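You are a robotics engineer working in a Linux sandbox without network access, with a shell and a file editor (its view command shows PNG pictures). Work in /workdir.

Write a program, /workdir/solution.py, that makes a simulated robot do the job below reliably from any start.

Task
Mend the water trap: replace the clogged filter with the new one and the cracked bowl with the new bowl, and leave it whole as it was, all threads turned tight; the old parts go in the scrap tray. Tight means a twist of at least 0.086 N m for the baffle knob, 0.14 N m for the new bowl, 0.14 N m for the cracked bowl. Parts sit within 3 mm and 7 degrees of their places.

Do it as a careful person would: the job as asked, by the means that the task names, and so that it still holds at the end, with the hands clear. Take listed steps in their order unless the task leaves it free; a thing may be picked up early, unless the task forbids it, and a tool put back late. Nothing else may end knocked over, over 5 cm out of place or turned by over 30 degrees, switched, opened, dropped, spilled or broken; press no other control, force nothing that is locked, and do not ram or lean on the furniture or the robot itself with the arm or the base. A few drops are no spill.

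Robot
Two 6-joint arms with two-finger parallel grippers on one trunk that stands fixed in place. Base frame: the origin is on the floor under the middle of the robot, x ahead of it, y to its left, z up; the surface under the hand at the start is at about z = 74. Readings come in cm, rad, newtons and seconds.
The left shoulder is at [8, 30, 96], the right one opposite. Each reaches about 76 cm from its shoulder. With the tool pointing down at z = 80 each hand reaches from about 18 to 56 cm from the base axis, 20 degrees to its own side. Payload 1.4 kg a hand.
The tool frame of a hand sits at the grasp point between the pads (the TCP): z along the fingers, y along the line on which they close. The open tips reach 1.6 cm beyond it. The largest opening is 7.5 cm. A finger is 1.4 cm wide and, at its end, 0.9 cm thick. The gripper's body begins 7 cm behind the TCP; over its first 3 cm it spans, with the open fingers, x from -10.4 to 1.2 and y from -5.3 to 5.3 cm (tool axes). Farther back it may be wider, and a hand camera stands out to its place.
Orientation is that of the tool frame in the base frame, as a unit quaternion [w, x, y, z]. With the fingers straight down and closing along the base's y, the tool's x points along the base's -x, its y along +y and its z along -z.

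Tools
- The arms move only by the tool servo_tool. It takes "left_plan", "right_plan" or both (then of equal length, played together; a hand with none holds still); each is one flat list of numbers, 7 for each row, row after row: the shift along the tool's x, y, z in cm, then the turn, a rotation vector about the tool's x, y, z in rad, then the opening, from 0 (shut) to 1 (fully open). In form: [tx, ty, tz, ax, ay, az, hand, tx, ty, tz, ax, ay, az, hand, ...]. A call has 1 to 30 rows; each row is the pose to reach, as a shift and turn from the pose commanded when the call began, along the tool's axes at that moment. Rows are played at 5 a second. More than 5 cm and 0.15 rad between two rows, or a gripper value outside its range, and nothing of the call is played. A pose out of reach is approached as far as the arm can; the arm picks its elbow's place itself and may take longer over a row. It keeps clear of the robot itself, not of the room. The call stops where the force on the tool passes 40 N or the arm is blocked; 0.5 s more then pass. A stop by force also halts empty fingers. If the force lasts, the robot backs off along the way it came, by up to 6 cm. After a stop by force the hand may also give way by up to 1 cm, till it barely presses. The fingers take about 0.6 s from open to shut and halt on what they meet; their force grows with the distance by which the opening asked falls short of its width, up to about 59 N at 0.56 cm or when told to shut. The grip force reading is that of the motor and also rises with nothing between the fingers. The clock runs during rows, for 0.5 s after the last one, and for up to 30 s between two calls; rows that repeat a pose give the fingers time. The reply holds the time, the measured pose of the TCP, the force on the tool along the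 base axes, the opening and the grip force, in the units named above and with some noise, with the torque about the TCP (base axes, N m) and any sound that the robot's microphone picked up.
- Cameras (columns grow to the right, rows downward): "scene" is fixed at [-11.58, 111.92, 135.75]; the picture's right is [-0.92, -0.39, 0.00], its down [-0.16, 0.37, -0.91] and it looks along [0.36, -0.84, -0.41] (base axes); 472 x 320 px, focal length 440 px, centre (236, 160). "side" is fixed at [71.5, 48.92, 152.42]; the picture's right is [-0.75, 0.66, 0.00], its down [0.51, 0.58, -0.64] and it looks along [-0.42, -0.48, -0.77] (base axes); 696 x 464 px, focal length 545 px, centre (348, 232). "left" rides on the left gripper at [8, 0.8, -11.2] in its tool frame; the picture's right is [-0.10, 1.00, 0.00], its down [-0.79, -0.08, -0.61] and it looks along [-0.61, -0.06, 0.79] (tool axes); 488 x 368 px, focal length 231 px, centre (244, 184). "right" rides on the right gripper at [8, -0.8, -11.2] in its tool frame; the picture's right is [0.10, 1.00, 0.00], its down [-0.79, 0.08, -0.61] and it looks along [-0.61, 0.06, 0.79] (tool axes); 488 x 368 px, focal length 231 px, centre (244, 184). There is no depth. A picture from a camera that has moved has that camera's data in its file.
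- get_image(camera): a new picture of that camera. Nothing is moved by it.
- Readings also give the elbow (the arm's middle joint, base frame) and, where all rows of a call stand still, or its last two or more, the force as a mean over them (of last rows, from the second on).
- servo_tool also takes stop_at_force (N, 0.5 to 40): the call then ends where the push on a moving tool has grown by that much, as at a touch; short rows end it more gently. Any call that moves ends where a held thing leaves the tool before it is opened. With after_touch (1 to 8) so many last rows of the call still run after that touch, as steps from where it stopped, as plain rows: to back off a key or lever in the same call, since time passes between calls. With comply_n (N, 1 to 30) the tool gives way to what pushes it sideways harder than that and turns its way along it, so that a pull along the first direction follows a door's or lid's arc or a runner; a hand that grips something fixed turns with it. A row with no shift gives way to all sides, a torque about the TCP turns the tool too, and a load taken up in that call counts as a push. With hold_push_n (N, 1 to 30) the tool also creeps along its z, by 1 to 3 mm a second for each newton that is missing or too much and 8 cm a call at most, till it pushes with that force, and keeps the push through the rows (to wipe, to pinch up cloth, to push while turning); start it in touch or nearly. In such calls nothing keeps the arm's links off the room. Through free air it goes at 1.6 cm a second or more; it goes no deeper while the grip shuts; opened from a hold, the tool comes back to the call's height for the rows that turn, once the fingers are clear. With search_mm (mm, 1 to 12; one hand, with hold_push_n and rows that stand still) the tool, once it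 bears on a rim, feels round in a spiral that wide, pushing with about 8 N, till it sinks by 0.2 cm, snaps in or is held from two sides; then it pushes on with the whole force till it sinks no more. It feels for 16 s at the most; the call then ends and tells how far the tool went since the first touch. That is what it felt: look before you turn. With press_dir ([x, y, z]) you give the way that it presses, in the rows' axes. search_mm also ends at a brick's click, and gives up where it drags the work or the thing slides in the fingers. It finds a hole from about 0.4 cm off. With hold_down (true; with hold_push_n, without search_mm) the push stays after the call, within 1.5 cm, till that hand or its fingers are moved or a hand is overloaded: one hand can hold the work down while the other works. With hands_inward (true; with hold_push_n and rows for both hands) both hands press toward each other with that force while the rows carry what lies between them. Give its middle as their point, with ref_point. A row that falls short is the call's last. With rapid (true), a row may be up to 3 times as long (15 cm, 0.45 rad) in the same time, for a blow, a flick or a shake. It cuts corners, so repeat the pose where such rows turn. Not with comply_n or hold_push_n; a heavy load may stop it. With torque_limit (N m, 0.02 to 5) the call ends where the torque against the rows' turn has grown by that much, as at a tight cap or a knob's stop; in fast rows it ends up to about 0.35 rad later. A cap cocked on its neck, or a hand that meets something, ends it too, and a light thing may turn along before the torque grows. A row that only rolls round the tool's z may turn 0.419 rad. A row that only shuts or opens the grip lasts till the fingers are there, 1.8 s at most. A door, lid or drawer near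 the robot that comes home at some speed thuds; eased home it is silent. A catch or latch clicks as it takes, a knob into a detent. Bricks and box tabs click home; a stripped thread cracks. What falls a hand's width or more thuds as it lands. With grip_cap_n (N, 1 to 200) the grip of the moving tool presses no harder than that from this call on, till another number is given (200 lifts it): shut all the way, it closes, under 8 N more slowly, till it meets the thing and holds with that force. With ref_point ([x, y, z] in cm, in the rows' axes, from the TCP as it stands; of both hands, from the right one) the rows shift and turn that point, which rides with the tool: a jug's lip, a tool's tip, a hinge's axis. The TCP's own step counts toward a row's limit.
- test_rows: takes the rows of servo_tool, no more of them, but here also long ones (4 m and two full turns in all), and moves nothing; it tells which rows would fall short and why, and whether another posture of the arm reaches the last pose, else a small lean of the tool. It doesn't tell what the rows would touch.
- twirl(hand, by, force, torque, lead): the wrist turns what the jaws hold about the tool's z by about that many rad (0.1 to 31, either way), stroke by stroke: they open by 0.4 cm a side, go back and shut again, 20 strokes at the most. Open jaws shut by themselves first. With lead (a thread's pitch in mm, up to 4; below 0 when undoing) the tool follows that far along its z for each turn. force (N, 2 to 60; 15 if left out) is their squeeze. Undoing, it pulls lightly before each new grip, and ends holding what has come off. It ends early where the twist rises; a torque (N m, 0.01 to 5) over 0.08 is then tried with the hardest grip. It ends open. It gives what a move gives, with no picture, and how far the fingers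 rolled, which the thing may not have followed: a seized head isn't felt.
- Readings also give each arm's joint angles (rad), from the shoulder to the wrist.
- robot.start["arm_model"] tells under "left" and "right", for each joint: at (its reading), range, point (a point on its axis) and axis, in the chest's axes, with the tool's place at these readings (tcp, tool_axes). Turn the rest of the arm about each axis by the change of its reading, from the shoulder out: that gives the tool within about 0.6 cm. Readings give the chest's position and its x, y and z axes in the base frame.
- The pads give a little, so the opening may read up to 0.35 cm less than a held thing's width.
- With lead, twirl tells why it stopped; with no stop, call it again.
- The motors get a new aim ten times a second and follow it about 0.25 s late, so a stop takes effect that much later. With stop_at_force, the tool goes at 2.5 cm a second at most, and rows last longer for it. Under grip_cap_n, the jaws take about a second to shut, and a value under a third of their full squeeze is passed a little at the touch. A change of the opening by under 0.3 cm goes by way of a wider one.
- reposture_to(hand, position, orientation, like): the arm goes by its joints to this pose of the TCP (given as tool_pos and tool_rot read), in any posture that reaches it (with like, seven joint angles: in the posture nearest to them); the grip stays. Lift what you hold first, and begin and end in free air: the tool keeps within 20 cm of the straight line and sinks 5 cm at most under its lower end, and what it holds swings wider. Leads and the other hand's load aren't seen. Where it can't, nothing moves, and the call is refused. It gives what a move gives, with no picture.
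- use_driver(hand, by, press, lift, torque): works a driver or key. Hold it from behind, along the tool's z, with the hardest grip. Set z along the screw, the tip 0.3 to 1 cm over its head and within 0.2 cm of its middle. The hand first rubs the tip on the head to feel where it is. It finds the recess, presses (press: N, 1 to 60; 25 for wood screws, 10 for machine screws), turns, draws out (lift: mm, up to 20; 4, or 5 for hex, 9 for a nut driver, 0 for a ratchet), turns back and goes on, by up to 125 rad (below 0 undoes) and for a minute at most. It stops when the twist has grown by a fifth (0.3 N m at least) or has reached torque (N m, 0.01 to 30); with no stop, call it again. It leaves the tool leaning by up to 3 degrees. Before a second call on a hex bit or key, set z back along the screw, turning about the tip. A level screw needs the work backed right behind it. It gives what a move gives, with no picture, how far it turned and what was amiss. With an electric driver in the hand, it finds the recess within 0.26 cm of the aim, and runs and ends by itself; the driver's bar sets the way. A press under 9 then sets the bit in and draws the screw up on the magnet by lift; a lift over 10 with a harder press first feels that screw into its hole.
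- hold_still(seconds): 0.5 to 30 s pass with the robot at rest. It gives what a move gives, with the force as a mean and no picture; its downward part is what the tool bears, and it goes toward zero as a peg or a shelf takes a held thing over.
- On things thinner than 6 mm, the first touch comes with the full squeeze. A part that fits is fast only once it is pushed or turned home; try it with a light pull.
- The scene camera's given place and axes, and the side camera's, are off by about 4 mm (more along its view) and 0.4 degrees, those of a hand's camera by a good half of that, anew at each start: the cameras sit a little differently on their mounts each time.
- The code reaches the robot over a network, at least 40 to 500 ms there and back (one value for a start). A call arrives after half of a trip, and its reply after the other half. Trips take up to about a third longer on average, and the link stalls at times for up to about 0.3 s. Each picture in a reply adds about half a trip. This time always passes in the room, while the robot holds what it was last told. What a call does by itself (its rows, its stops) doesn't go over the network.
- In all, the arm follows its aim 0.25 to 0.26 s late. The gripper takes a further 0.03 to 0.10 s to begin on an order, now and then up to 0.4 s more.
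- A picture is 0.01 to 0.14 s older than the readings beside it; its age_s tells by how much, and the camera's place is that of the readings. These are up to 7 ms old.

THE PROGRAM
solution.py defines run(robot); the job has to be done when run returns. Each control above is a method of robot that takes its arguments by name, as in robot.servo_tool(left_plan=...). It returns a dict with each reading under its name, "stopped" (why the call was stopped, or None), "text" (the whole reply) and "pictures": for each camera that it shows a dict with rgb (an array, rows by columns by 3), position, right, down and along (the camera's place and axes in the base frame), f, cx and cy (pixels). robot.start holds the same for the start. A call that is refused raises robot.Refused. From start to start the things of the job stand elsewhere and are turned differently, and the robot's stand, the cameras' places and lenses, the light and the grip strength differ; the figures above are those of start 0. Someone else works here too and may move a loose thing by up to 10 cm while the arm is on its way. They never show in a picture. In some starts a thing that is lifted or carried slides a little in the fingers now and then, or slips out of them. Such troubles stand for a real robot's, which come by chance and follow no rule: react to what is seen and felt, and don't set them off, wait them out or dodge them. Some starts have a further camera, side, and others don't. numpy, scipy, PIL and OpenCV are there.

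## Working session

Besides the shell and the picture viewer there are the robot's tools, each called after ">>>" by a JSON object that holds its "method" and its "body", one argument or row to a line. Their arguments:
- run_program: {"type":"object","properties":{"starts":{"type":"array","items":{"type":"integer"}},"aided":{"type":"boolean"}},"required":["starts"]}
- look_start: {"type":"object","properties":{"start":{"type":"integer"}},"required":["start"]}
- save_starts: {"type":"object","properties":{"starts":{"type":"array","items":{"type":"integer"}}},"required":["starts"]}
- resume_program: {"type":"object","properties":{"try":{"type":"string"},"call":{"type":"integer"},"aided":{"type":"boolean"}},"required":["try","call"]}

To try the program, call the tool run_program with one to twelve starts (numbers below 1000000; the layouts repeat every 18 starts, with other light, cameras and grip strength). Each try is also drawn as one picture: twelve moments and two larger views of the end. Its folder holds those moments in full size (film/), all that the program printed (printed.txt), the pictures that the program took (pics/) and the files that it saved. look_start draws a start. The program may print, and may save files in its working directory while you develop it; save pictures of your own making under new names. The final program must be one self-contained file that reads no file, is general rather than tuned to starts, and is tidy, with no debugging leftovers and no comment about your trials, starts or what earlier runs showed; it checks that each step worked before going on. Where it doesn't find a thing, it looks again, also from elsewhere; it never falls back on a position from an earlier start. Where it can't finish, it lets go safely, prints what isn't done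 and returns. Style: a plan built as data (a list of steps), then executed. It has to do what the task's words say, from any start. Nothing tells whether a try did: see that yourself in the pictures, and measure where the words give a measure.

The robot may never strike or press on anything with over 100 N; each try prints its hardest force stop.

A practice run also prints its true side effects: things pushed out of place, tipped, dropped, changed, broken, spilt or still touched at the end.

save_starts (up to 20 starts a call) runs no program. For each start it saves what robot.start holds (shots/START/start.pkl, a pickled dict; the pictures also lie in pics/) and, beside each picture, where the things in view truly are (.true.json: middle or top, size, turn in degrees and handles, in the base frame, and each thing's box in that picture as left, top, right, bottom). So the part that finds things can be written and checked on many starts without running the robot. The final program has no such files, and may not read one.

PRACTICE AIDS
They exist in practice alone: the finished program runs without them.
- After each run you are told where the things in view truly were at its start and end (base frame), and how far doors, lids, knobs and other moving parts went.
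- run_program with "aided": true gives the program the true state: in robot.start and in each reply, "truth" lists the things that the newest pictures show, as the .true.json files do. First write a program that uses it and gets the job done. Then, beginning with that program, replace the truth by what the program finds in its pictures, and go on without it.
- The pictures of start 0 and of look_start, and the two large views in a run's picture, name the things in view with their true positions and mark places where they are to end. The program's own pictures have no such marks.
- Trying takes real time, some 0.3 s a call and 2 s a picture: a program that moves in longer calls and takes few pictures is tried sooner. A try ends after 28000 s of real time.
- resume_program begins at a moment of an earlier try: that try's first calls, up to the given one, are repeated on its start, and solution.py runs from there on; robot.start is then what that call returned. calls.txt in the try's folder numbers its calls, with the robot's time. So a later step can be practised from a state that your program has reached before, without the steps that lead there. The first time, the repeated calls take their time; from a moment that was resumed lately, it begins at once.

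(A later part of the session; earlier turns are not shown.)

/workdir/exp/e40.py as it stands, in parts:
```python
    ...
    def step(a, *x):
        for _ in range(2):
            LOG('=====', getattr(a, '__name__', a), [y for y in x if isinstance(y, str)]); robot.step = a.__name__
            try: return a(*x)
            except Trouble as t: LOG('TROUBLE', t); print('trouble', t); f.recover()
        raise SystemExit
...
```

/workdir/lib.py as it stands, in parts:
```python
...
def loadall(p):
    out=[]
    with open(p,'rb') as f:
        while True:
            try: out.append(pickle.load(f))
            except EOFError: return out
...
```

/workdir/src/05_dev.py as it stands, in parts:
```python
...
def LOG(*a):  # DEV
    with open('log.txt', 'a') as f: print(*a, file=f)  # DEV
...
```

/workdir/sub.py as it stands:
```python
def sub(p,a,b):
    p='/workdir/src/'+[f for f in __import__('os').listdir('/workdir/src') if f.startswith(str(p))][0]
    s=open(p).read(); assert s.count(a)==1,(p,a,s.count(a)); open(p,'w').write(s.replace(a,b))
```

```bash
cd /workdir && cat src/50_sight.py src/35_shapes.py
```

```text
# ---------------------------------------------------------------- finding things in pictures

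# How well a pixel has a shade, from the logarithms of its lightness, red and blue against the mat's.
SHADES = {
    "amber": lambda light, red, blue: ramp(blue, -0.25, -0.5) * ramp(red, 0.65, 0.45),
    "blue": lambda light, red, blue: ramp(blue - red, 0.12, 0.3),
    "red": lambda light, red, blue: ramp(red, 0.33, 0.5) * ramp(blue, -0.55, -0.35),
    "black": lambda light, red, blue: ramp(light, -0.3, -0.8),
    "brown": lambda light, red, blue: ramp(light, 0.5, 0.1) * ramp(red - blue, 0.06, 0.2) * ramp(red, 0.85, 0.65),
    "smoky": lambda light, red, blue: ramp(red - blue, -0.05, 0.12) * ramp(red, 0.75, 0.55),
    "white": lambda light, red, blue: ramp(light, 0.1, 1.3) * ramp(np.abs(red - blue), 0.35, 0.2),
    "pale": lambda light, red, blue: ramp(light, -1.0, -0.6) * ramp(np.abs(red - blue), 0.35, 0.2),
    "clear": lambda light, red, blue: ramp(light, -1.0, -0.6) * ramp(blue - red, -0.12, 0.03) * ramp(blue - red, 0.5, 0.3),
}
SHADE_NAMES = np.array(sorted(SHADES))
RARE_SHADES = np.isin(SHADE_NAMES, ["red", "blue"])
# The light comes from above, so a part that lies shows white where it was pale, and pale where it was white.
SHADES_LYING = np.searchsorted(SHADE_NAMES, [{"white": "pale", "pale": "white"}.get(name, name) for name in SHADE_NAMES])
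STANDING = np.array([3.0, 3.0, 0.12, 0.012, 0.012, 0.012])
LYING = np.array([3.0, 3.0, 0.12, 0.03, 0.03, 1.0])
MOUNTED = np.array([1.0, 1.0, 1.0, 0.02, 0.02, 0.02])
PINCHED = np.array([0.5, 0.06, 0.5, 0.015, 0.2, 0.015])
SUNK = np.array([0.05, 0.05, 0.5, 0.015, 0.015, 0.015])
ACROSS = np.array([0.3, 0.3, 0.003, 0.002, 0.002, 0.002])


def lattice(*spans):
    """All shifts within (reach, step) along each of the given directions."""
    rows = [np.outer(np.arange(-round(reach / step), round(reach / step) + 1) * step, way) for way, reach, step in spans]
    return np.array([sum(row) for row in itertools.product(*rows)])


def around(reach, step):
    return lattice((EX, reach, step), (EY, reach, step))


@dataclass
class Match:
    """A pose for a thing, how well the pictures bear it out, and the share of its outline that is in view."""
    pose: Pose = None
    quality: float = 0.0
    shown: float = 0.0

    @property
    def worth(self):
        return self.quality * min(self.shown / 0.6, 1.0)


class Sight:
    """Lays the outlines of things on one view."""

    def __init__(self, view, mat, bench, load=None):
        self.view, self.bench, self.load = view, bench, load
        self.sharp = np.log(view.rgb + 25)
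        plain = cv2.medianBlur(view.rgb.astype(np.uint8), 3).astype(np.float32)
        self.plain = np.log(cv2.morphologyEx(plain, cv2.MORPH_OPEN, np.ones((3, 3), np.uint8)) + 25)
        raw, rel = np.log(plain + 6), np.log((plain + 6) / (mat + 6)).astype(np.float32)
        light = rel.mean(-1)
        tints = [rel[..., k] - rel[..., 1] for k in (0, 2)]
        glare = (light > 0.75) & (np.abs(raw[..., 0] - raw[..., 2]) < np.abs(tints[0] - tints[1]))
        tints = [np.where(glare, raw[..., k] - raw[..., 1], tint) for k, tint in zip((0, 2), tints)]
        self.shades = np.stack([SHADES[name](light, *tints) for name in SHADE_NAMES], -1)

    def in_view(self, points):
        """Whether points are in the picture and not behind the own fingers."""
        view = self.view
        uv, hand = view.pixels(points), view.tool.local(points)
        between = (np.abs(hand[..., 1]) < view.opening / 2 + 0.15) & (hand[..., 2] > -5.0) & (np.abs(hand[..., 0]) < 4.0)
        return view.shows(uv) | between & view.frames(uv)

    def edges(self, part, pose, every=1):
        """The outline of a part that nothing hides, in the world, with its normals in the picture."""
        view = self.view
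        whole = part.shape.outline(pose.local(view.pose.p))[::every]
        points = pose.place(whole.points)
        uv = view.pixels(points)
        normals = unit(view.pixels(points + 0.01 * whole.tangents @ pose.R.T) - uv)[:, ::-1] * [1, -1]
        normals *= -np.sign(((view.pixels(points + 0.01 * whole.inward @ pose.R.T) - uv) * normals).sum(1))[:, None]
        lines = sight_lines(points, view.pose.p)
        clear = self.bench.gap(lines, part).min(1) > -0.05
        if self.load and self.load[0] is not part:
            clear &= ring_distance(lines, self.load[1], self.load[0].shape.rings).min(1) > 0.1
        shades = np.searchsorted(SHADE_NAMES, whole.shades)
        edges = Outline(points, normals, whole.inward, shades if abs(pose.axis[2]) > 0.6 else SHADES_LYING[shades], whole.borders)
        return edges[clear], max(len(points), 1)

    def shown(self, part, pose):
        edges, count = self.edges(part, pose, 4)
        return self.in_view(edges.points).sum() / count

    def scores(self, part, pose, shifts):
        """How well the outline lies on the picture at each of these shifts of a pose."""
        edges, count = self.edges(part, pose, 2)
        points = edges.points + shifts[:, None]
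        uv, seen = self.view.pixels(points), self.in_view(points)
        inner, outer = uv - 2.0 * edges.tangents, uv + 2.0 * edges.tangents
        step = np.sqrt((self.view.pick(self.plain, inner) - self.view.pick(self.plain, outer)) ** 2 @ np.ones(3))
        shade = self.view.pick(self.shades, inner, edges.shades)
        drop = edges.borders * (shade - self.view.pick(self.shades, outer, edges.shades))
        return ((np.tanh(step / 0.3) * shade + 0.5 * drop) * seen).sum(1) / np.maximum(seen.sum(1), 0.6 * count)

    def measure(self, part, pose, pivot, reach):
        """How far the picture's edges lie from an outline, and how that changes as it moves, turns or swells."""
        view = self.view
        edges, count = self.edges(part, pose)
        edges = edges[self.in_view(edges.points)]
        uv, normals = view.pixels(edges.points), edges.tangents
        found, strength = view.edges(self.sharp, uv, normals, reach, 0)
        moves = [np.broadcast_to(way, edges.points.shape) for way in np.eye(3)]
        moves += [np.cross(way, edges.points - pivot) for way in np.eye(3)]
        J = np.stack([((view.pixels(edges.points + 1e-3 * move) - uv) * normals).sum(1) * 1e3 for move in moves]
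                     + [1.0 * edges.borders], 1)
        inner, outer = (ramp(view.pick(self.shades, uv + way * normals, edges.shades), 0.1, 0.6) for way in (-2.0, 3.5))
        shade = inner * (1 - outer * edges.borders * RARE_SHADES[edges.shades])
        self.last = edges  # DEV
        return found, J, strength * (np.abs(found) < reach - 0.1), shade, edges.borders, np.full(len(uv), 1 / count)

    def spots(self, shade, height, radius):
        """Pixels at which a mark may be, the likeliest first."""
        view = self.view
        image = self.shades[..., np.searchsorted(SHADE_NAMES, shade)]
        uv = np.stack(np.meshgrid(*(np.arange(n) + 0.5 for n in image.shape[::-1])), -1)[::2, ::2]
        places = view.on_level(uv, height)
        size = abs(radius) * view.f / np.maximum(view.pose.local(places)[..., 2], 1.0)
        scales = abs(radius) * view.f / np.array([45.0, 30.0, 20.0, 13.0])
        if radius < 0:
            filled = [cv2.morphologyEx(image, cv2.MORPH_CLOSE, np.ones((int(3 * s) | 1,) * 2, np.uint8)) for s in scales]
            blobs = [cv2.blur((full - image) * full, (3, 3)) for full in filled]
        else:
            image = image * (view.hidden == 0)
            blobs = [cv2.blur(image, (int(1.6 * s) | 1,) * 2) - cv2.blur(image, (int(3.6 * s) | 1,) * 2) for s in scales]
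        blobs = np.choose(np.abs(np.log(size[..., None] / scales)).argmin(-1), [blob[::2, ::2] for blob in blobs])
        blobs *= (TABLE_SPAN[0] < places[..., 0]) & (places[..., 0] < TABLE_SPAN[1]) & (size > 0.8 * scales[0]) & view.shows(uv)
        found = []
        while len(found) < 8 and blobs.max() > 0.06:
            k = np.unravel_index(blobs.argmax(), blobs.shape)
            found.append(uv[k])
            blobs[np.linalg.norm(uv - uv[k], axis=-1) < max(2.5 * size[k], 12)] = 0.0
        return found

    def proposals(self, part, lying):
        """Rough poses for a part that stands or lies anywhere in the view, with their scores."""
        view, bench = self.view, self.bench
        for shade, height, radius in part.marks:
            above = part.shape.radius if lying else height
            for uv in self.spots(shade, above, radius):
                floor = bench.level(view.on_level(uv, above), part)
                at = view.on_level(uv, floor + above)
                if lying:
                    guesses = [along(at - heading(angle) * height, heading(angle)) for angle in SPINS[::2]]
                else:
                    guesses = [Pose(at_height(at, floor), turn(EZ * angle)) for angle in SPINS[:1 if part.kind else 12]]
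                yield rough([self], part, guesses, around(0.3 + 0.45 * abs(radius), 0.18 if part.kind else 0.4))

    def recheck(self, part, pose, reach):
        """The match for a part that rests within reach of a pose."""
        pose = self.bench.resting(part, pose)
        return match([self], part, [pose], around(reach, 0.14), STANDING if part.kind and abs(pose.axis[2]) > 0.7 else LYING)

    def right_way_round(self, knob, pose):
        """This pose of the knob or the reversed one, whichever has its boss where the picture has it."""
        poses = [pose, reversed_at(pose, (BOSS_HEIGHT + knob.shape.height) / 2)]
        facing, averted = sorted(poses, key=lambda way: way.axis @ (self.view.pose.p - pose.p))
        edges = self.edges(knob, facing)[0]
        edges = edges[np.abs(np.hypot(*facing.local(edges.points).T[:2]) - BOSS_RADIUS) < 0.1]
        if len(edges.points) < 12:
            return pose
        found, strength = self.view.edges(self.sharp, self.view.pixels(edges.points), edges.tangents, 1.5, 0)
        LOG('   boss %.3f' % np.median(strength * (np.abs(found) < 1.4)), 'facing' if facing is pose else 'averted')  # DEV
        return facing if np.median(strength * (np.abs(found) < 1.4)) > 0.055 else averted

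    def across(self, part, pose):
        """The match for a part that may have shifted a little across the line of sight."""
        ray = along(np.zeros(3), pose.place(EZ * part.shape.height / 2) - self.view.pose.p).R
        return match([self], part, [pose], lattice((ray[:, 0], 0.24, 0.08), (ray[:, 1], 0.24, 0.08)), ACROSS, ray)


def rough(sights, part, guesses, shifts):
    """The best of the guessed poses, each moved by each of the shifts, and its score."""
    scores = np.mean([[sight.scores(part, guess, shifts) for guess in guesses] for sight in sights], 0)
    guess, shift = np.unravel_index(scores.argmax(), scores.shape)
    return guesses[guess].moved(shifts[shift]), scores.max()


def refine(sights, part, pose, spread, axes=np.eye(3)):
    """Lays a part's outline on the edges in the pictures. The spread along these axes holds it near the pose."""
    half = Pose(EZ * part.shape.height / 2, np.eye(3))
    middle = prior = pose @ half
    weights, swell = np.diag(1 / np.r_[spread, 0.3]) @ block_diag(axes.T, axes.T, 1.0), 0.0
    for reach in (3.0, 2.0, 1.5, 1.5):
        found, J, strength, shade, borders, share = map(np.concatenate, zip(
            *(sight.measure(part, middle @ half.inverse(), middle.p, reach) for sight in sights)))
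        if len(found) < 15:
            return Match()
        trust = ramp(strength, 0.02, 0.1) * np.where(borders, 1.0, 0.4) * 300 * share
        off, step = np.r_[prior.gap_to(middle), 0.0], np.r_[np.zeros(6), swell]
        for _ in range(5):
            w = trust / (1 + ((found - J @ step) / (0.35 * reach)) ** 2)
            step = np.linalg.solve((J.T * w) @ J + weights.T @ weights, (J.T * w) @ found - weights.T @ weights @ off)
        middle, swell = middle.nudged(step[:6]), step[6]
    hit, say = ramp(strength, 0.02, 0.06) * ramp(np.abs(found - J @ step), 1.1, 0.6), np.where(borders, 1.0, 0.3)
    sights[0].fit = (hit, shade)  # DEV
    return Match(middle @ half.inverse(), np.average(hit, weights=say) * np.average(shade, weights=say), share.sum())


def match(sights, part, guesses, shifts, spread, axes=np.eye(3)):
    pose, score = rough(sights, part, guesses, shifts)
    return refine(sights, part, pose, spread, axes) if score > 0.1 else Match()


def support(sights, part, pose):
    """How much these sights speak for or against a part near a pose, and the pose that the best one gives."""
    votes = []
    for sight in sights:
        weight = ramp(sight.shown(part, pose), 0.3, 0.8) * min(25.0 / norm(pose.p - sight.view.pose.p), 1.0) ** 2
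        if weight > 0.1:
            found = sight.recheck(part, pose, 0.5 if sight.view.fixed else 0.9)
            votes.append((weight * (found.quality - part.enough), found.pose or pose))
    return sum(vote for vote, _ in votes), max(votes, key=lambda vote: vote[0], default=(0.0, pose))[1]


def best_place(sights, part, postures=(False, True)):
    """How much these sights speak for the likeliest place of a part, and its pose there."""
    best = (0.0, None)
    best_place.all = []  # DEV
    for lying in postures:
        proposals = [(score, pose, sight) for sight in sights for pose, score in sight.proposals(part, lying)]
        matches = [sight.recheck(part, pose, 0.15) for _, pose, sight in sorted(proposals, key=lambda p: -p[0])[:16]]
        poses = []
        for found in sorted(matches, key=lambda found: -found.worth):
            if found.worth > 0.7 * part.enough and all(norm(found.pose.p - pose.p) > 0.6 for pose in poses):
                if not part.kind or sights[0].bench.gap(found.pose.place([EZ * part.shape.height / 2]), part)[0] > 0.3:
                    poses.append(found.pose)
        votes = [support(sights, part, pose) for pose in poses[:5]]
        best_place.all += [(v[0], lying, v[1]) for v in votes]  # DEV
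        best = max([best] + votes, key=lambda vote: vote[0])
        if best[0] > 0.25 or not part.kind:
            break
    return best


# ---------------------------------------------------------------- shapes and their outlines

def outside(*gaps):
    """Signed distance from a box, given the distances from its faces along each axis."""
    return np.sqrt(sum(np.maximum(gap, 0.0) ** 2 for gap in gaps)) + np.minimum(functools.reduce(np.maximum, gaps), 0.0)


def box_distance(points, half):
    return outside(*(np.abs(points[..., k]) - reach for k, reach in enumerate(half)))


def ring_distance(points, pose, rings):
    """Signed distance from a stack of discs, each as wide as the wider of the two rings that bound it."""
    y = pose.local(points)
    r, h = np.hypot(y[..., 0], y[..., 1]), y[..., 2]
    gap = outside(r - max(radius for _, radius in rings), np.maximum(rings[0][0] - h, h - rings[-1][0]))
    near = gap < 2.0
    if near.any():
        r, h = r[near], h[near]
        gap[near] = np.min([outside(r - max(r0, r1), np.maximum(h0 - h, h - h1))
                            for (h0, r0), (h1, r1) in zip(rings, rings[1:]) if h1 > h0], 0)
    return gap


def ring_points(rings, count=12):
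    angles = np.arange(count) * 2 * np.pi / count
    return np.array([[r * np.cos(a), r * np.sin(a), h] for h, r in rings for a in angles])


@dataclass
class Outline:
    """Points on the edges that a thing shows; inward leads from each to the face with the given shade."""
    points: np.ndarray
    tangents: np.ndarray
    inward: np.ndarray
    shades: np.ndarray
    borders: np.ndarray

    def __getitem__(self, k):
        return Outline(*(column[k] for column in vars(self).values()))

    @staticmethod
    def joined(pieces):
        return Outline(*(np.concatenate([np.broadcast_to(piece[k], piece[0].shape[:1] + ((3,) if k < 3 else ()))
                                         for piece in pieces]) for k in range(5)))


SIGHT_STEPS = np.array([0.2, 0.4, 0.7, 1.0, 1.4, 1.9, 2.5, 3.2, 4.0, 5.0, 6.2, 7.5, 9.0, 10.5, 12.0])


def sight_lines(points, eye):
    return points[:, None] + unit(eye - points)[:, None] * SIGHT_STEPS[:, None]


class Round:
    """A solid of revolution. Each corner of its profile is a height, a radius and the next face's shade."""

    def __init__(self, *profile):
        self.corners = np.array([corner[:2] for corner in profile], float)
        self.shades = [corner[2] for corner in profile[:-1]]
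        self.ways = unit(np.diff(self.corners, axis=0))
        self.rings = [tuple(corner) for corner in self.corners[1:-1]]
        self.height, self.radius = self.corners.max(0)

    def outline(self, eye):
        """The edges seen from a point in the solid's own frame."""
        way = eye - EZ * self.height / 2
        seen = self.seen_from(round(angle_between(way, EZ) * 20) / 20, np.exp(round(np.log(norm(way)) * 8) / 8))
        R = turn(EZ * np.arctan2(eye[1], eye[0])).T
        return Outline(seen.points @ R, seen.tangents @ R, seen.inward @ R, seen.shades, seen.borders)

    @functools.lru_cache(maxsize=None)
    def seen_from(self, slant, distance):
        eye = distance * np.array([np.sin(slant), 0.0, np.cos(slant)]) + EZ * self.height / 2
        pieces = []

        def spokes(angles):
            return np.stack([np.cos(angles), np.sin(angles), 0 * angles], -1)

        for k, (h, r) in enumerate(self.corners):
            count = int(max(r * 30, 14)) if r else 0
            angles = np.arange(count) * 2 * np.pi / max(count, 1)
            out = spokes(angles)
            points = out * r + EZ * h
            faces = [(j, sign) for j, sign in ((k - 1, -1), (k, 1)) if 0 <= j < len(self.ways) and self.shades[j]]
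            shown = [(unit(eye - points) * (out * self.ways[j, 0] - EZ * self.ways[j, 1])).sum(1) for j, _ in faces]
            shades = [self.shades[j] for j, _ in faces]
            sharp = len(faces) == 2 and self.ways[k - 1] @ self.ways[k] < 0.5
            for n, (j, sign) in enumerate(faces):
                other = shown[1 - n] if len(faces) == 2 else np.full(count, -1.0)
                if "black" in shades and len(set(shades)) == 2:
                    keep, border = (other <= 0) | (shades[n] == "black"), np.ones(count, bool)
                else:
                    keep, border = (other <= 0) | sharp & (shown[n] > other), other < 0.1
                keep &= (shown[n] > 0) & (len(faces) == 2 or k in (0, len(self.ways)) or self.shades[j] == "pale")
                inward = sign * (out * self.ways[j, 1] + EZ * self.ways[j, 0])
                pieces.append((points[keep], np.cross(EZ, out[keep]), inward[keep], self.shades[j], border[keep]))
        for start, end, way, shade in zip(self.corners, self.corners[1:], self.ways, self.shades):
            if way[0] > 0.05 and shade:
                count = int(norm(end - start) / 0.22) + 1
                h, r = (start + (end - start) * (np.arange(count)[:, None] + 0.5) / count).T
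                cosine = (r + way[1] / way[0] * (eye[2] - h)) / max(eye[0], 1e-6)
                keep = np.abs(cosine) < 1
                for side in (1, -1):
                    out = spokes(side * np.arccos(cosine[keep]))
                    points = out * r[keep, None] + EZ * h[keep, None]
                    pieces.append((points, out * way[1] + EZ * way[0], way[1] * EZ - way[0] * out, shade, True))
        outline = Outline.joined(pieces)
        lines = sight_lines(outline.points, eye)
        if len(set(self.shades)) == 1:
            outline.borders = outline.borders & ~self.pierced(2 * outline.points[:, None] - lines, 0.15)
        return outline[~self.pierced(lines, 0.04)]

    def pierced(self, lines, depth):
        """Which of these lines run through the solid by at least this much."""
        radii = np.interp(lines[..., 2], *np.array(self.rings).T, left=0.0, right=0.0)
        return (np.hypot(lines[..., 0], lines[..., 1]) < radii - depth).any(1)


class Box:
    """An open box, known by its silhouette."""

    def __init__(self, half, heights, shade):
        self.half, (self.foot, self.height), self.shade, self.radius = half, heights, shade, half.min()

    def outline(self, eye):
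        pieces = []
        for axis, side in itertools.product((0, 1), (1, -1)):
            out, way = side * np.eye(3)[axis], np.eye(3)[1 - axis]
            length = self.half[1 - axis] - 0.8
            points = out * self.half[axis] + way * np.linspace(-length, length, int(4 * length))[:, None]
            height = self.height if eye @ out < self.half[axis] else self.foot
            pieces.append((points + EZ * height, way, -out, self.shade, True))
        return Outline.joined(pieces)
```

```bash
cd /workdir && cat lib.py | head -40; python3 - <<'E'
from lib import *
C = loadall('runs/039_start63/calls.pkl')
for n,name,k,r in C[-5:]:
    print(n,name,{a:(b if not a.endswith('plan') else len(b)//7) for a,b in k.items()}, r['stopped'], r['right_width'], r['right_grasp_force'], r['right_tool_pos'])
E
grep -l 'left the tool' runs/*/log.txt; cat runs/039_start63/printed.txt | head -20 | cut -c1-300
```

```text
import sys,glob,pickle,numpy as np
exec(open('/workdir/src/05_dev.py').read())
LOG=print
for f in sorted(glob.glob('/workdir/src/[1-8]*.py')): exec(compile(open(f).read(),f,'exec'))
def loadall(p):
    out=[]
    with open(p,'rb') as f:
        while True:
            try: out.append(pickle.load(f))
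            except EOFError: return out
def view_of(d):
    v=View(dict(rgb=cv2.imdecode(d['jpg'],1),f=d['f'],cx=d['centre'][0],cy=d['centre'][1],position=d['pose'][0],right=d['pose'][1][:,0],down=d['pose'][1][:,1],along=d['pose'][1][:,2]))
    v.tool=Pose(*d['tool']); v.hide_gripper(Pose(*d['mount']),d['width']); v.fixed=d['fixed']; v.d=d
    return v
554 servo_tool {'right_plan': 1} None 6.22 0.0 [38.68, -4.71, 79.24]
556 servo_tool {'right_plan': 3, 'grip_cap_n': 15.0} None 4.05 12.0 [38.71, -4.66, 79.26]
558 servo_tool {'right_plan': 9} stopped in row 9 (right hand): the held thing left the tool; the commanded pose is now the measured one 2.31 0.2 [38.76, -4.85, 85.19]
559 hold_still {'seconds': 0.6} None 0.02 8.5 [38.76, -4.85, 85.18]
560 reposture_to {'hand': 'right', 'position': [38.76334468367856, -4.847781638232037, 85.17942712793709], 'orientation': [-0.009880281461049635, -0.2526681832156364, 0.9672973085032733, -0.019927021631020506], 'like': [0.651, 0.838, 0.0, 1.155, 1.18, 1.6, 0.141]} None 0.02 9.1 [38.74, -4.83, 85.18]
runs/039_start63/log.txt
Traceback (most recent call last):
  File "solution.py", line 2366, in run
    step.action(f, *step.things)
    ~~~~~~~~~~~^^^^^^^^^^^^^^^^^
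  File "solution.py", line 2257, in mount
    self.fetch(part, self.trap_sites, kind.lean, kind.leeway)
    ~~~~~~~~~~^^^^^^^^^^^^^^^^^^^^^^^^^^^^^^^^^^^^^^^^^^^^^^^
  File "solution.py", line 1887, in fetch
    if move and self.pick(part, *move[1]):
                ~~~~~~~~~^^^^^^^^^^^^^^^^
  File "solution.py", line 1985, in pick
    self.lift(tool.p[2] + kind.rise)
    ~~~~~~~~~^^^^^^^^^^^^^^^^^^^^^^^
  File "solution.py", line 1990, in lift
    self.glide_to(arm, Pose(at_height(arm.pose.p, height), arm.pose.R), speed=5.0)
    ~~~~~~~~~~~~~^^^^^^^^^^^^^^^^^^^^^^^^^^^^^^^^^^^^^^^^^^^^^^^^^^^^^^^^^^^^^^^^^
```

View /workdir/runs/039_start63/film.png

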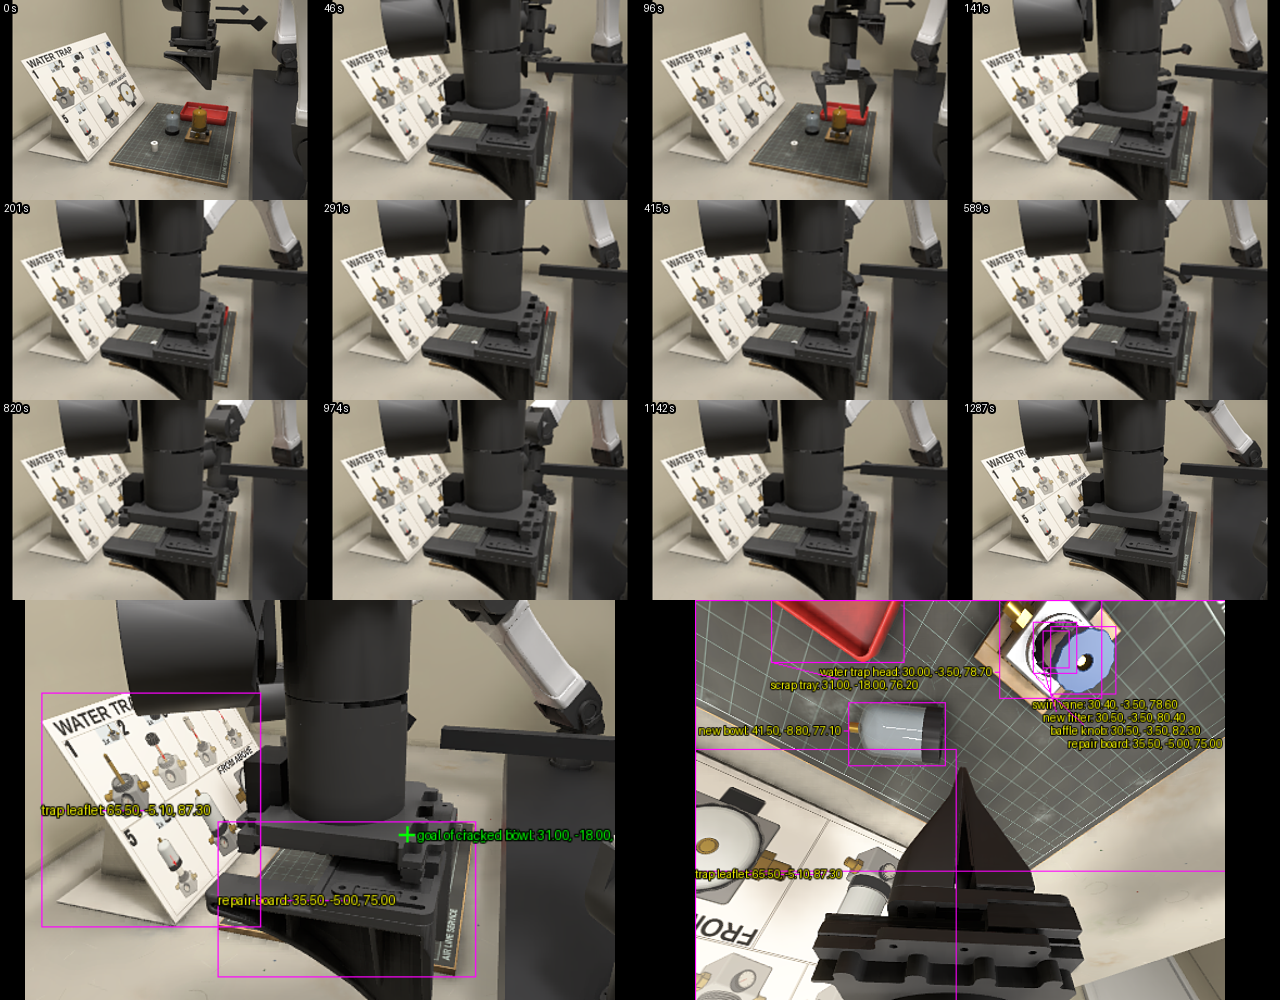

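```bash
cd /workdir && cat build.py && cat lg.sh
```

```text
import sys,glob,re
final='final' in sys.argv
extra=[a for a in sys.argv[1:] if a.endswith('.py')]
files=sorted(glob.glob('/workdir/src/[1-8]*.py'))+(extra or ['/workdir/src/90_run.py'])
text=''.join(open(f).read() for f in files)
if final:
    text='\n'.join(l for l in text.split('\n') if not l.endswith('# DEV'))
    text=re.sub(r'\n{4,}','\n\n\n',text).rstrip()+'\n'
else:
    text=open('/workdir/src/05_dev.py').read()+text
    for a in sys.argv[1:]:
        if a.endswith('.pkl'): text=text.replace('RESUME = None','RESUME = %r'%('/workdir/'+a))
for a in sys.argv[1:]:
    if a.startswith('drops='): text=text.replace('DROPS = 0.0','DROPS = '+a[6:])
compile(text,'solution.py','exec')
open('/workdir/solution.py','w').write(text)
#!/bin/bash
# usage: lg.sh run  -> condensed log
grep -v '^fix\|^anchor\|^SAVED\|^travel\|stroke w\|^     miss\|^     down' runs/$1/log.txt | sed 's/array(//g; s/np.float64//g; s/,  */ /g; s/  */ /g; s/\[ /[/g; s/[()]//g' | cut -c1-${2:-170}
```

```bash
cd /workdir && python3 build.py runs/039_start63/state_10_548.pkl
```

```text
(no output)
```

>>> {"method": "resume_program", "body": {
  "try": "039_start63",
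  "call": 548,
  "aided": true
}}

```text
start 63: the program crashed; ended at 1258 s after 0 calls; force stops 0; side effects: none; picture: runs/040_start63/film.png
truly, at the start (base frame, cm): new filter middle [40.9, 6.5, 76.2], turned 25.0 degrees; new bowl middle [38.8, -4.4, 78.6], turned 83.0 degrees; cracked bowl middle [30.5, -3.5, 81.6], turned -90.0 degrees; scrap tray top [31.0, -18.0, 75.4], turned -90.0 degrees; scrap tray middle [31.0, -18.0, 76.2], turned -90.0 degrees; water trap head middle [30.1, -3.5, 78.7], turned -90.0 degrees; repair board middle [35.5, -5.0, 75.0], turned -90.0 degrees; trap leaflet middle [65.5, -5.1, 87.3], turned -90.0 degrees
truly, at the end (base frame, cm): swirl vane middle [30.5, -3.5, 78.6], turned -86.0 degrees; new filter middle [30.5, -3.5, 80.4], turned -176.0 degrees; baffle knob middle [17.1, 2.0, 74.7], turned 21.0 degrees; new bowl middle [38.8, -4.4, 78.6], turned 83.0 degrees; cracked bowl middle [35.1, -17.7, 79.0], turned 153.0 degrees; scrap tray top [31.0, -18.0, 75.4], turned -90.0 degrees; water trap head middle [30.0, -3.5, 78.7], turned -90.0 degrees; repair board middle [35.5, -5.0, 75.0], turned -90.0 degrees; scrap tray middle [31.0, -18.0, 76.2], turned -90.0 degrees; trap leaflet middle [65.5, -5.1, 87.3], turned -90.0 degrees
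Traceback (most recent call last):
  File "solution.py", line 2374, in run
    fitter, done, failures = Fitter(robot), 0, [0] * len(PLAN)
                             ~~~~~~^^^^^^^
  File "solution.py", line 1545, in __init__
    arm.mount = fit_mount(View(robot.start["pictures"][arm.name]), arm.side)[0]
                               ~~~~~~~~~~~~~~~~~~~~~~~^^^^^^^^^^
KeyError: 'right'
```

```bash
cd /workdir && cp -r src old/src_ctx10a && python3 - <<'E'
from sub import sub
sub(90, '''        except (Trouble, robot.Refused) as trouble:
''', '''        except Exception as trouble:
''')
sub(90, '''            LOG('TROUBLE', step.words, trouble)  # DEV
''', '''            LOG('TROUBLE', step.words, trouble, '' if isinstance(trouble, Trouble) else 'UNEXPECTED ' + __import__('traceback').format_exc())  # DEV
''')
E
python3 build.py && cat src/20_view.py
```

```text
# ---------------------------------------------------------------- pictures

# Outline of the open fingers in the left hand's tool frame, each line from the tip back, with the
# side on which the background lies. The right hand is the mirror image.
FINGER_LINES = [
    (1, [[0.44, -3.75, 1.34], [-0.15, -3.75, 1.42], [-0.81, -3.75, 1.01], [-1.66, -3.75, -0.04],
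         [-2.62, -3.75, -1.47], [-3.50, -3.75, -2.80]]),
    (-1, [[0.5, -4.136, 1.44], [0.5, -4.319, 0.45], [0.5, -4.477, -0.54], [0.5, -4.748, -1.52],
          [0.5, -5.258, -2.68], [0.5, -5.837, -4.09]]),
    (-1, [[0.25, 3.75, 1.50], [-0.35, 3.75, 1.59], [-1.03, 3.75, 1.04], [-1.87, 3.75, 0.02],
          [-2.72, 3.75, -1.49], [-3.52, 3.75, -2.85]]),
    (1, [[0.5, 4.080, 1.26], [0.5, 4.271, 0.23], [0.5, 4.434, -0.80], [0.5, 4.740, -1.71],
         [0.5, 5.245, -2.87], [0.5, 5.764, -4.12]]),
]
FINGER_HULL = np.array([[0.55, 0.0, 1.55], [-0.7, 0.0, 1.6], [0.55, 0.45, 1.5], [0.55, 1.05, -1.7],
                        [0.55, 2.7, -5.6], [0.55, 2.9, -7.2], [-5.5, 0.0, -6.0], [0.55, 0.0, -7.2]])
BODY_HULL = np.array([[x, y, z] for x in (-10.4, 1.3) for y in (-5.3, 5.3) for z in (-6.6, -9.5)])
CAMERA_MOUNT = Pose(np.array([7.959, 0.777, -11.273]), turn([-0.4960, -0.5470, 1.6010]))
FULL_OPENING = 7.5


class View:
    """One picture, with the camera's pose in the world and what the own gripper hides."""

    def __init__(self, picture):
        self.rgb = np.asarray(picture["rgb"])[..., :3].astype(np.float32)
        self.grey = self.rgb.mean(2)
        self.f = picture["f"]
        self.centre = np.array([picture["cx"], picture["cy"]], float)
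        axes = np.array([picture["right"], picture["down"], picture["along"]], float).T
        self.told = Pose(np.array(picture["position"], float), squared_up(axes))
        self.pose = self.told
        self.hidden = np.zeros(self.grey.shape, np.uint8)
        self.tool = self.on_grid = self.opening = None
        self.fixed = False

    def pixels(self, points, pose=None):
        y = (pose or self.pose).local(points)
        return self.centre + self.f * y[..., :2] / np.maximum(y[..., 2:], 0.5)

    def rays(self, uv):
        uv = np.asarray(uv, float)
        return np.concatenate([(uv - self.centre) / self.f, np.ones(uv.shape[:-1] + (1,))], -1)

    def on_level(self, uv, z, pose=None):
        pose = pose or self.pose
        d = self.rays(uv) @ pose.R.T
        return pose.p + d * ((z - pose.p[2]) / np.minimum(d[..., 2:], -1e-3))

    def sample(self, image, uv):
        at = [uv[..., 1] - 0.5, uv[..., 0] - 0.5]
        if image.ndim == 2:
            return ndi.map_coordinates(image, at, order=1, mode="nearest")
        return np.stack([ndi.map_coordinates(image[..., k], at, order=1, mode="nearest")
                         for k in range(image.shape[2])], -1)

    def pick(self, image, uv, *layer):
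        rows, cols = image.shape[:2]
        return image[(np.clip(uv[..., 1].astype(int), 0, rows - 1), np.clip(uv[..., 0].astype(int), 0, cols - 1), *layer)]

    def frames(self, uv):
        return np.all((uv >= 2) & (uv < np.array(self.grey.shape[::-1]) - 2), -1)

    def shows(self, uv):
        return self.frames(uv) & (self.pick(self.hidden, uv) == 0)

    def hide(self, points, pose=None):
        uv = np.clip(self.pixels(points, pose), -3000, 3000)
        cv2.fillConvexPoly(self.hidden, cv2.convexHull(np.round(uv - 0.5).astype(np.int32)), 1)

    def hide_gripper(self, mount, opening):
        self.opening = opening
        for side in (1, -1):
            self.hide((FINGER_HULL + EY * opening / 2) * [1, side, 1], mount)
        self.hide(BODY_HULL, mount)
        self.hidden = cv2.dilate(self.hidden, np.ones((3, 3), np.uint8))

    def edges(self, image, uv, normals, reach, rising):
        """Offset along each normal to the strongest edge, and its strength.

        rising is +1 where the image grows along the normal, -1 where it falls and 0 for either.
        """
        steps = np.arange(-reach - 1, reach + 1.01, 0.25)
        profile = self.sample(image, uv[:, None] + steps[None, :, None] * normals[:, None])
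        slope = 4 * ndi.gaussian_filter1d(profile, 3, axis=1, order=1)[:, 4:-4]
        if slope.ndim == 3:
            slope = np.linalg.norm(slope, axis=2)
        else:
            sign = np.broadcast_to(rising, len(uv))[:, None]
            slope = np.where(sign == 0, np.abs(slope), slope * sign)
        k = np.clip(slope.argmax(1), 1, slope.shape[1] - 2)
        i = np.arange(len(k))
        a, b, c = slope[i, k - 1], slope[i, k], slope[i, k + 1]
        return -reach + 0.25 * (k + np.clip((a - c) / 2 / np.minimum(a - 2 * b + c, -1e-6), -1, 1)), b


def nominal_mount(side):
    flip = np.diag([1.0, side, 1.0])
    return Pose(flip @ CAMERA_MOUNT.p, flip @ CAMERA_MOUNT.R @ np.diag([side, 1.0, 1.0]))


def fit_mount(view, side):
    """The camera's true pose on the hand, from the outline of the open fingers, and the share that fits."""
    points, tangents, outward = [], [], []
    for sign, line in FINGER_LINES:
        line = np.array(line) * [1, side, 1]
        for a, b in zip(line, line[1:]):
            for t in (0.125, 0.375, 0.625, 0.875):
                points.append(a + t * (b - a))
                tangents.append(b - a)
                outward.append(sign * side)
    points, tangents, outward = np.array(points), np.array(tangents), np.array(outward)[:, None]
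    mount, x = nominal_mount(side), np.zeros(6)
    for reach, scale in ((12, 2.0), (6, 1.0), (2, 0.3), (2, 0.3)):
        uv = view.pixels(points, mount.nudged(x))
        along = unit(view.pixels(points + 0.01 * tangents, mount.nudged(x)) - uv)
        normals = along[:, ::-1] * [1, -1] * outward
        image = np.log(view.grey + 10) if reach > 2 else view.grey
        found = uv + normals * view.edges(image, uv, normals, reach, 1)[0][:, None]

        def misfit(d):
            off = ((view.pixels(points, mount.nudged(d)) - found) * normals).sum(1)
            return np.r_[off, d[:3] / 0.6, d[3:] / 0.012]

        fit = least_squares(misfit, x, loss="cauchy", f_scale=scale, x_scale=[1] * 3 + [0.05] * 3)
        x = fit.x
    return mount.nudged(x), float(np.mean(np.abs(fit.fun[:-6]) < 0.4))


# ---------------------------------------------------------------- the board's grid

BOARD_HALF = np.array([15.0, 20.0])
TABLE_Z = -1.0
GRID_PITCH = np.array([1.979, 1.985])
GRID_PHASE = np.array([0.99, 0.0])
GRID_LINES = (np.r_[GRID_PITCH[0] * (np.arange(14) - 6.5), 14.08],
              np.r_[-19.03, GRID_PITCH[1] * np.arange(-9, 10), 19.03])


class Grid:
    """The thin bright lines in a view, and the camera pose that lays them on the board's grid."""

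    def __init__(self, view):
        self.view = view
        g = np.log(view.grey + 12)
        gx, gy, gxx, gyy, gxy = (ndi.gaussian_filter(g, 1.0, order=o)
                                 for o in ((0, 1), (1, 0), (0, 2), (2, 0), (1, 1)))
        split = np.hypot((gxx - gyy) / 2, gxy) + 1e-6
        ridge = split - (gxx + gyy) / 2
        weight = np.clip(ridge, 0, 0.05) ** 2
        a = ndi.gaussian_filter((gyy - gxx) / 2 / split * weight, 2.0)
        b = ndi.gaussian_filter(-gxy / split * weight, 2.0)
        straight = np.hypot(a, b) > 0.7 * ndi.gaussian_filter(weight, 2.0)
        angle = 0.5 * np.arctan2(b, a)
        nx, ny = np.cos(angle), np.sin(angle)
        t = -(gx * nx + gy * ny) / np.minimum(gxx * nx * nx + 2 * gxy * nx * ny + gyy * ny * ny, -1e-6)
        keep = (ridge > 0.010) & straight & (np.abs(t * nx) <= 0.5) & (np.abs(t * ny) <= 0.5)
        rows, cols = np.nonzero(keep)
        normals = np.stack([nx[keep], ny[keep]], -1).astype(float)
        uv = np.stack([cols, rows], -1) + 0.5 + t[keep][:, None] * normals
        smooth = ndi.gaussian_filter(g, 0.7)
        even = np.abs(view.sample(smooth, uv + 2.8 * normals) - view.sample(smooth, uv - 2.8 * normals)) < 0.15
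        colour = view.sample(view.rgb, uv)
        keep = even & view.shows(uv) & (colour[:, 0] - colour[:, 1] < 0.25 * (colour.mean(1) + 10))
        self.uv, self.normals = uv[keep], normals[keep]
        self.rays = view.rays(self.uv)

    def families(self, pose):
        """For each point the axis across its line, and how far the line's direction is off."""
        off = [np.abs((unit(v[:2] - self.rays[:, :2] * v[2]) * self.normals).sum(1)) for v in pose.R[:2]]
        return (off[0] < off[1]).astype(int), np.minimum(*off)

    def lock(self, pose, pivot, span, step, rises):
        """Turns the camera about pivot till the lines repeat at the grid's pitch, and shifts it into phase."""
        family, off = self.families(pose)
        far = np.linalg.norm(self.view.on_level(self.uv, 0.0, pose) - pose.p, axis=1)
        chosen = np.nonzero((off < 0.3) & (far < 1.6 * pose.p[2]))[0]
        chosen = chosen[::max(1, len(chosen) // 400)]
        family = family[chosen]
        if min((family == 0).sum(), (family == 1).sum()) < 25:
            return pose, 0.0
        steps = np.radians(np.arange(-span, span + 0.01, step))
        turns = Rotation.from_rotvec(list(itertools.product(steps, repeat=3))).as_matrix()
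        eyes = pivot + turns @ (pose.p - pivot)
        d = np.einsum("kij,nj->kni", turns, self.rays[chosen] @ pose.R.T)
        slope = np.where(family == 0, d[..., 0] / GRID_PITCH[0], d[..., 1] / GRID_PITCH[1]) / -d[..., 2]
        best = (-1.0,)
        for rise in rises:
            angle = (2 * np.pi * slope * (eyes[:, 2:] + rise)).astype(np.float32)
            wave = np.cos(angle) + 1j * np.sin(angle)
            sums = np.stack([wave[:, family == axis].sum(1) for axis in (0, 1)], 1)
            k = np.abs(sums).sum(1).argmax()
            if np.abs(sums[k]).sum() > best[0]:
                best = (np.abs(sums[k]).sum(), eyes[k] + EZ * rise, turns[k], np.angle(sums[k]) / (2 * np.pi))
        power, eye, turned, phase = best
        shift = ((GRID_PHASE - eye[:2]) / GRID_PITCH - phase + 0.5) % 1 - 0.5
        return Pose(eye + np.r_[shift * GRID_PITCH, 0.0], turned @ pose.R), power / len(chosen)

    def refine(self, pose, endless=False):
        """Least-squares pose, its covariance, and the number of points that fit in the weaker family."""
        for scale in (1.0, 0.5, 0.3):
            ground = self.view.on_level(self.uv, 0.0, pose)
            family, off = self.families(pose)
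            keep = off < 0.25
            foot = ground.copy()
            for axis, lines in enumerate(GRID_LINES):
                if endless:
                    lines = GRID_PHASE[axis] + GRID_PITCH[axis] * np.arange(-40, 41)
                nearest = lines[np.abs(ground[:, axis, None] - lines).argmin(1)]
                foot[:, axis] = np.where(family == axis, nearest, ground[:, axis])
                keep &= (ground[:, axis] > lines[0] - 0.4) & (ground[:, axis] < lines[-1] + 0.4)
            if keep.sum() < 60:
                return pose, None, 0
            foot, rays, family = foot[keep], self.rays[keep], family[keep]
            along = np.where(family[:, None] == 0, EY, EX)

            def misfit(d):
                camera = pose.nudged(d)
                plane = np.cross(foot - camera.p, along) @ camera.R
                return (plane * rays).sum(1) / np.hypot(plane[:, 0], plane[:, 1]) * self.view.f

            fit = least_squares(misfit, np.zeros(6), loss="cauchy", f_scale=scale,
                                x_scale=[1] * 3 + [0.03] * 3, max_nfev=12)
            pose = pose.nudged(fit.x)
        good = np.abs(fit.fun) < 0.5
        self.view.on_grid = self.uv[keep][good]
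        covariance = np.linalg.inv(fit.jac.T @ fit.jac + 1e-6 * np.eye(6)) * 0.8 ** 2
        return pose, covariance, int(min((good & (family == 0)).sum(), (good & (family == 1)).sum()))


def board_offset(views, reach):
    """By how many whole squares of its grid the dark mat lies off the origin in these views."""
    cells = np.stack(np.meshgrid(np.arange(-70, 71), np.arange(-80, 81), indexing="ij"), -1)
    points = np.concatenate([(cells + 0.5) * GRID_PITCH / 4, np.zeros(cells.shape[:2] + (1,))], -1)
    votes, counts = np.zeros((2,) + cells.shape[:2])
    for view in views:
        mat = np.median(view.sample(ndi.grey_opening(view.grey, size=5), view.on_grid))
        uv = view.pixels(points)
        colour = view.sample(cv2.medianBlur(view.rgb.astype(np.uint8), 5).astype(np.float32), uv)
        grey = colour.mean(-1) + 1
        seen = view.shows(uv) & (np.linalg.norm(points - view.pose.p, axis=-1) < 1.8 * view.pose.p[2])
        seen &= (np.ptp(colour, axis=-1) < 0.4 * grey) & (grey > 0.55 * mat)
        votes += seen * np.clip(np.log(1.45 * mat / grey) / 0.25, -1, 1)
        counts += seen
    votes /= np.maximum(counts, 1)
    shifts = [np.r_[k * GRID_PITCH, 0.0] for k in itertools.product(range(-reach, reach + 1), repeat=2)]
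    scores = [votes[np.all(np.abs(points - shift)[..., :2] < BOARD_HALF - 0.3, -1)].sum() for shift in shifts]
    LOG('anchor', shifts[int(np.argmax(scores))], np.sort(scores)[-3:])  # DEV
    return shifts[int(np.argmax(scores))]
```

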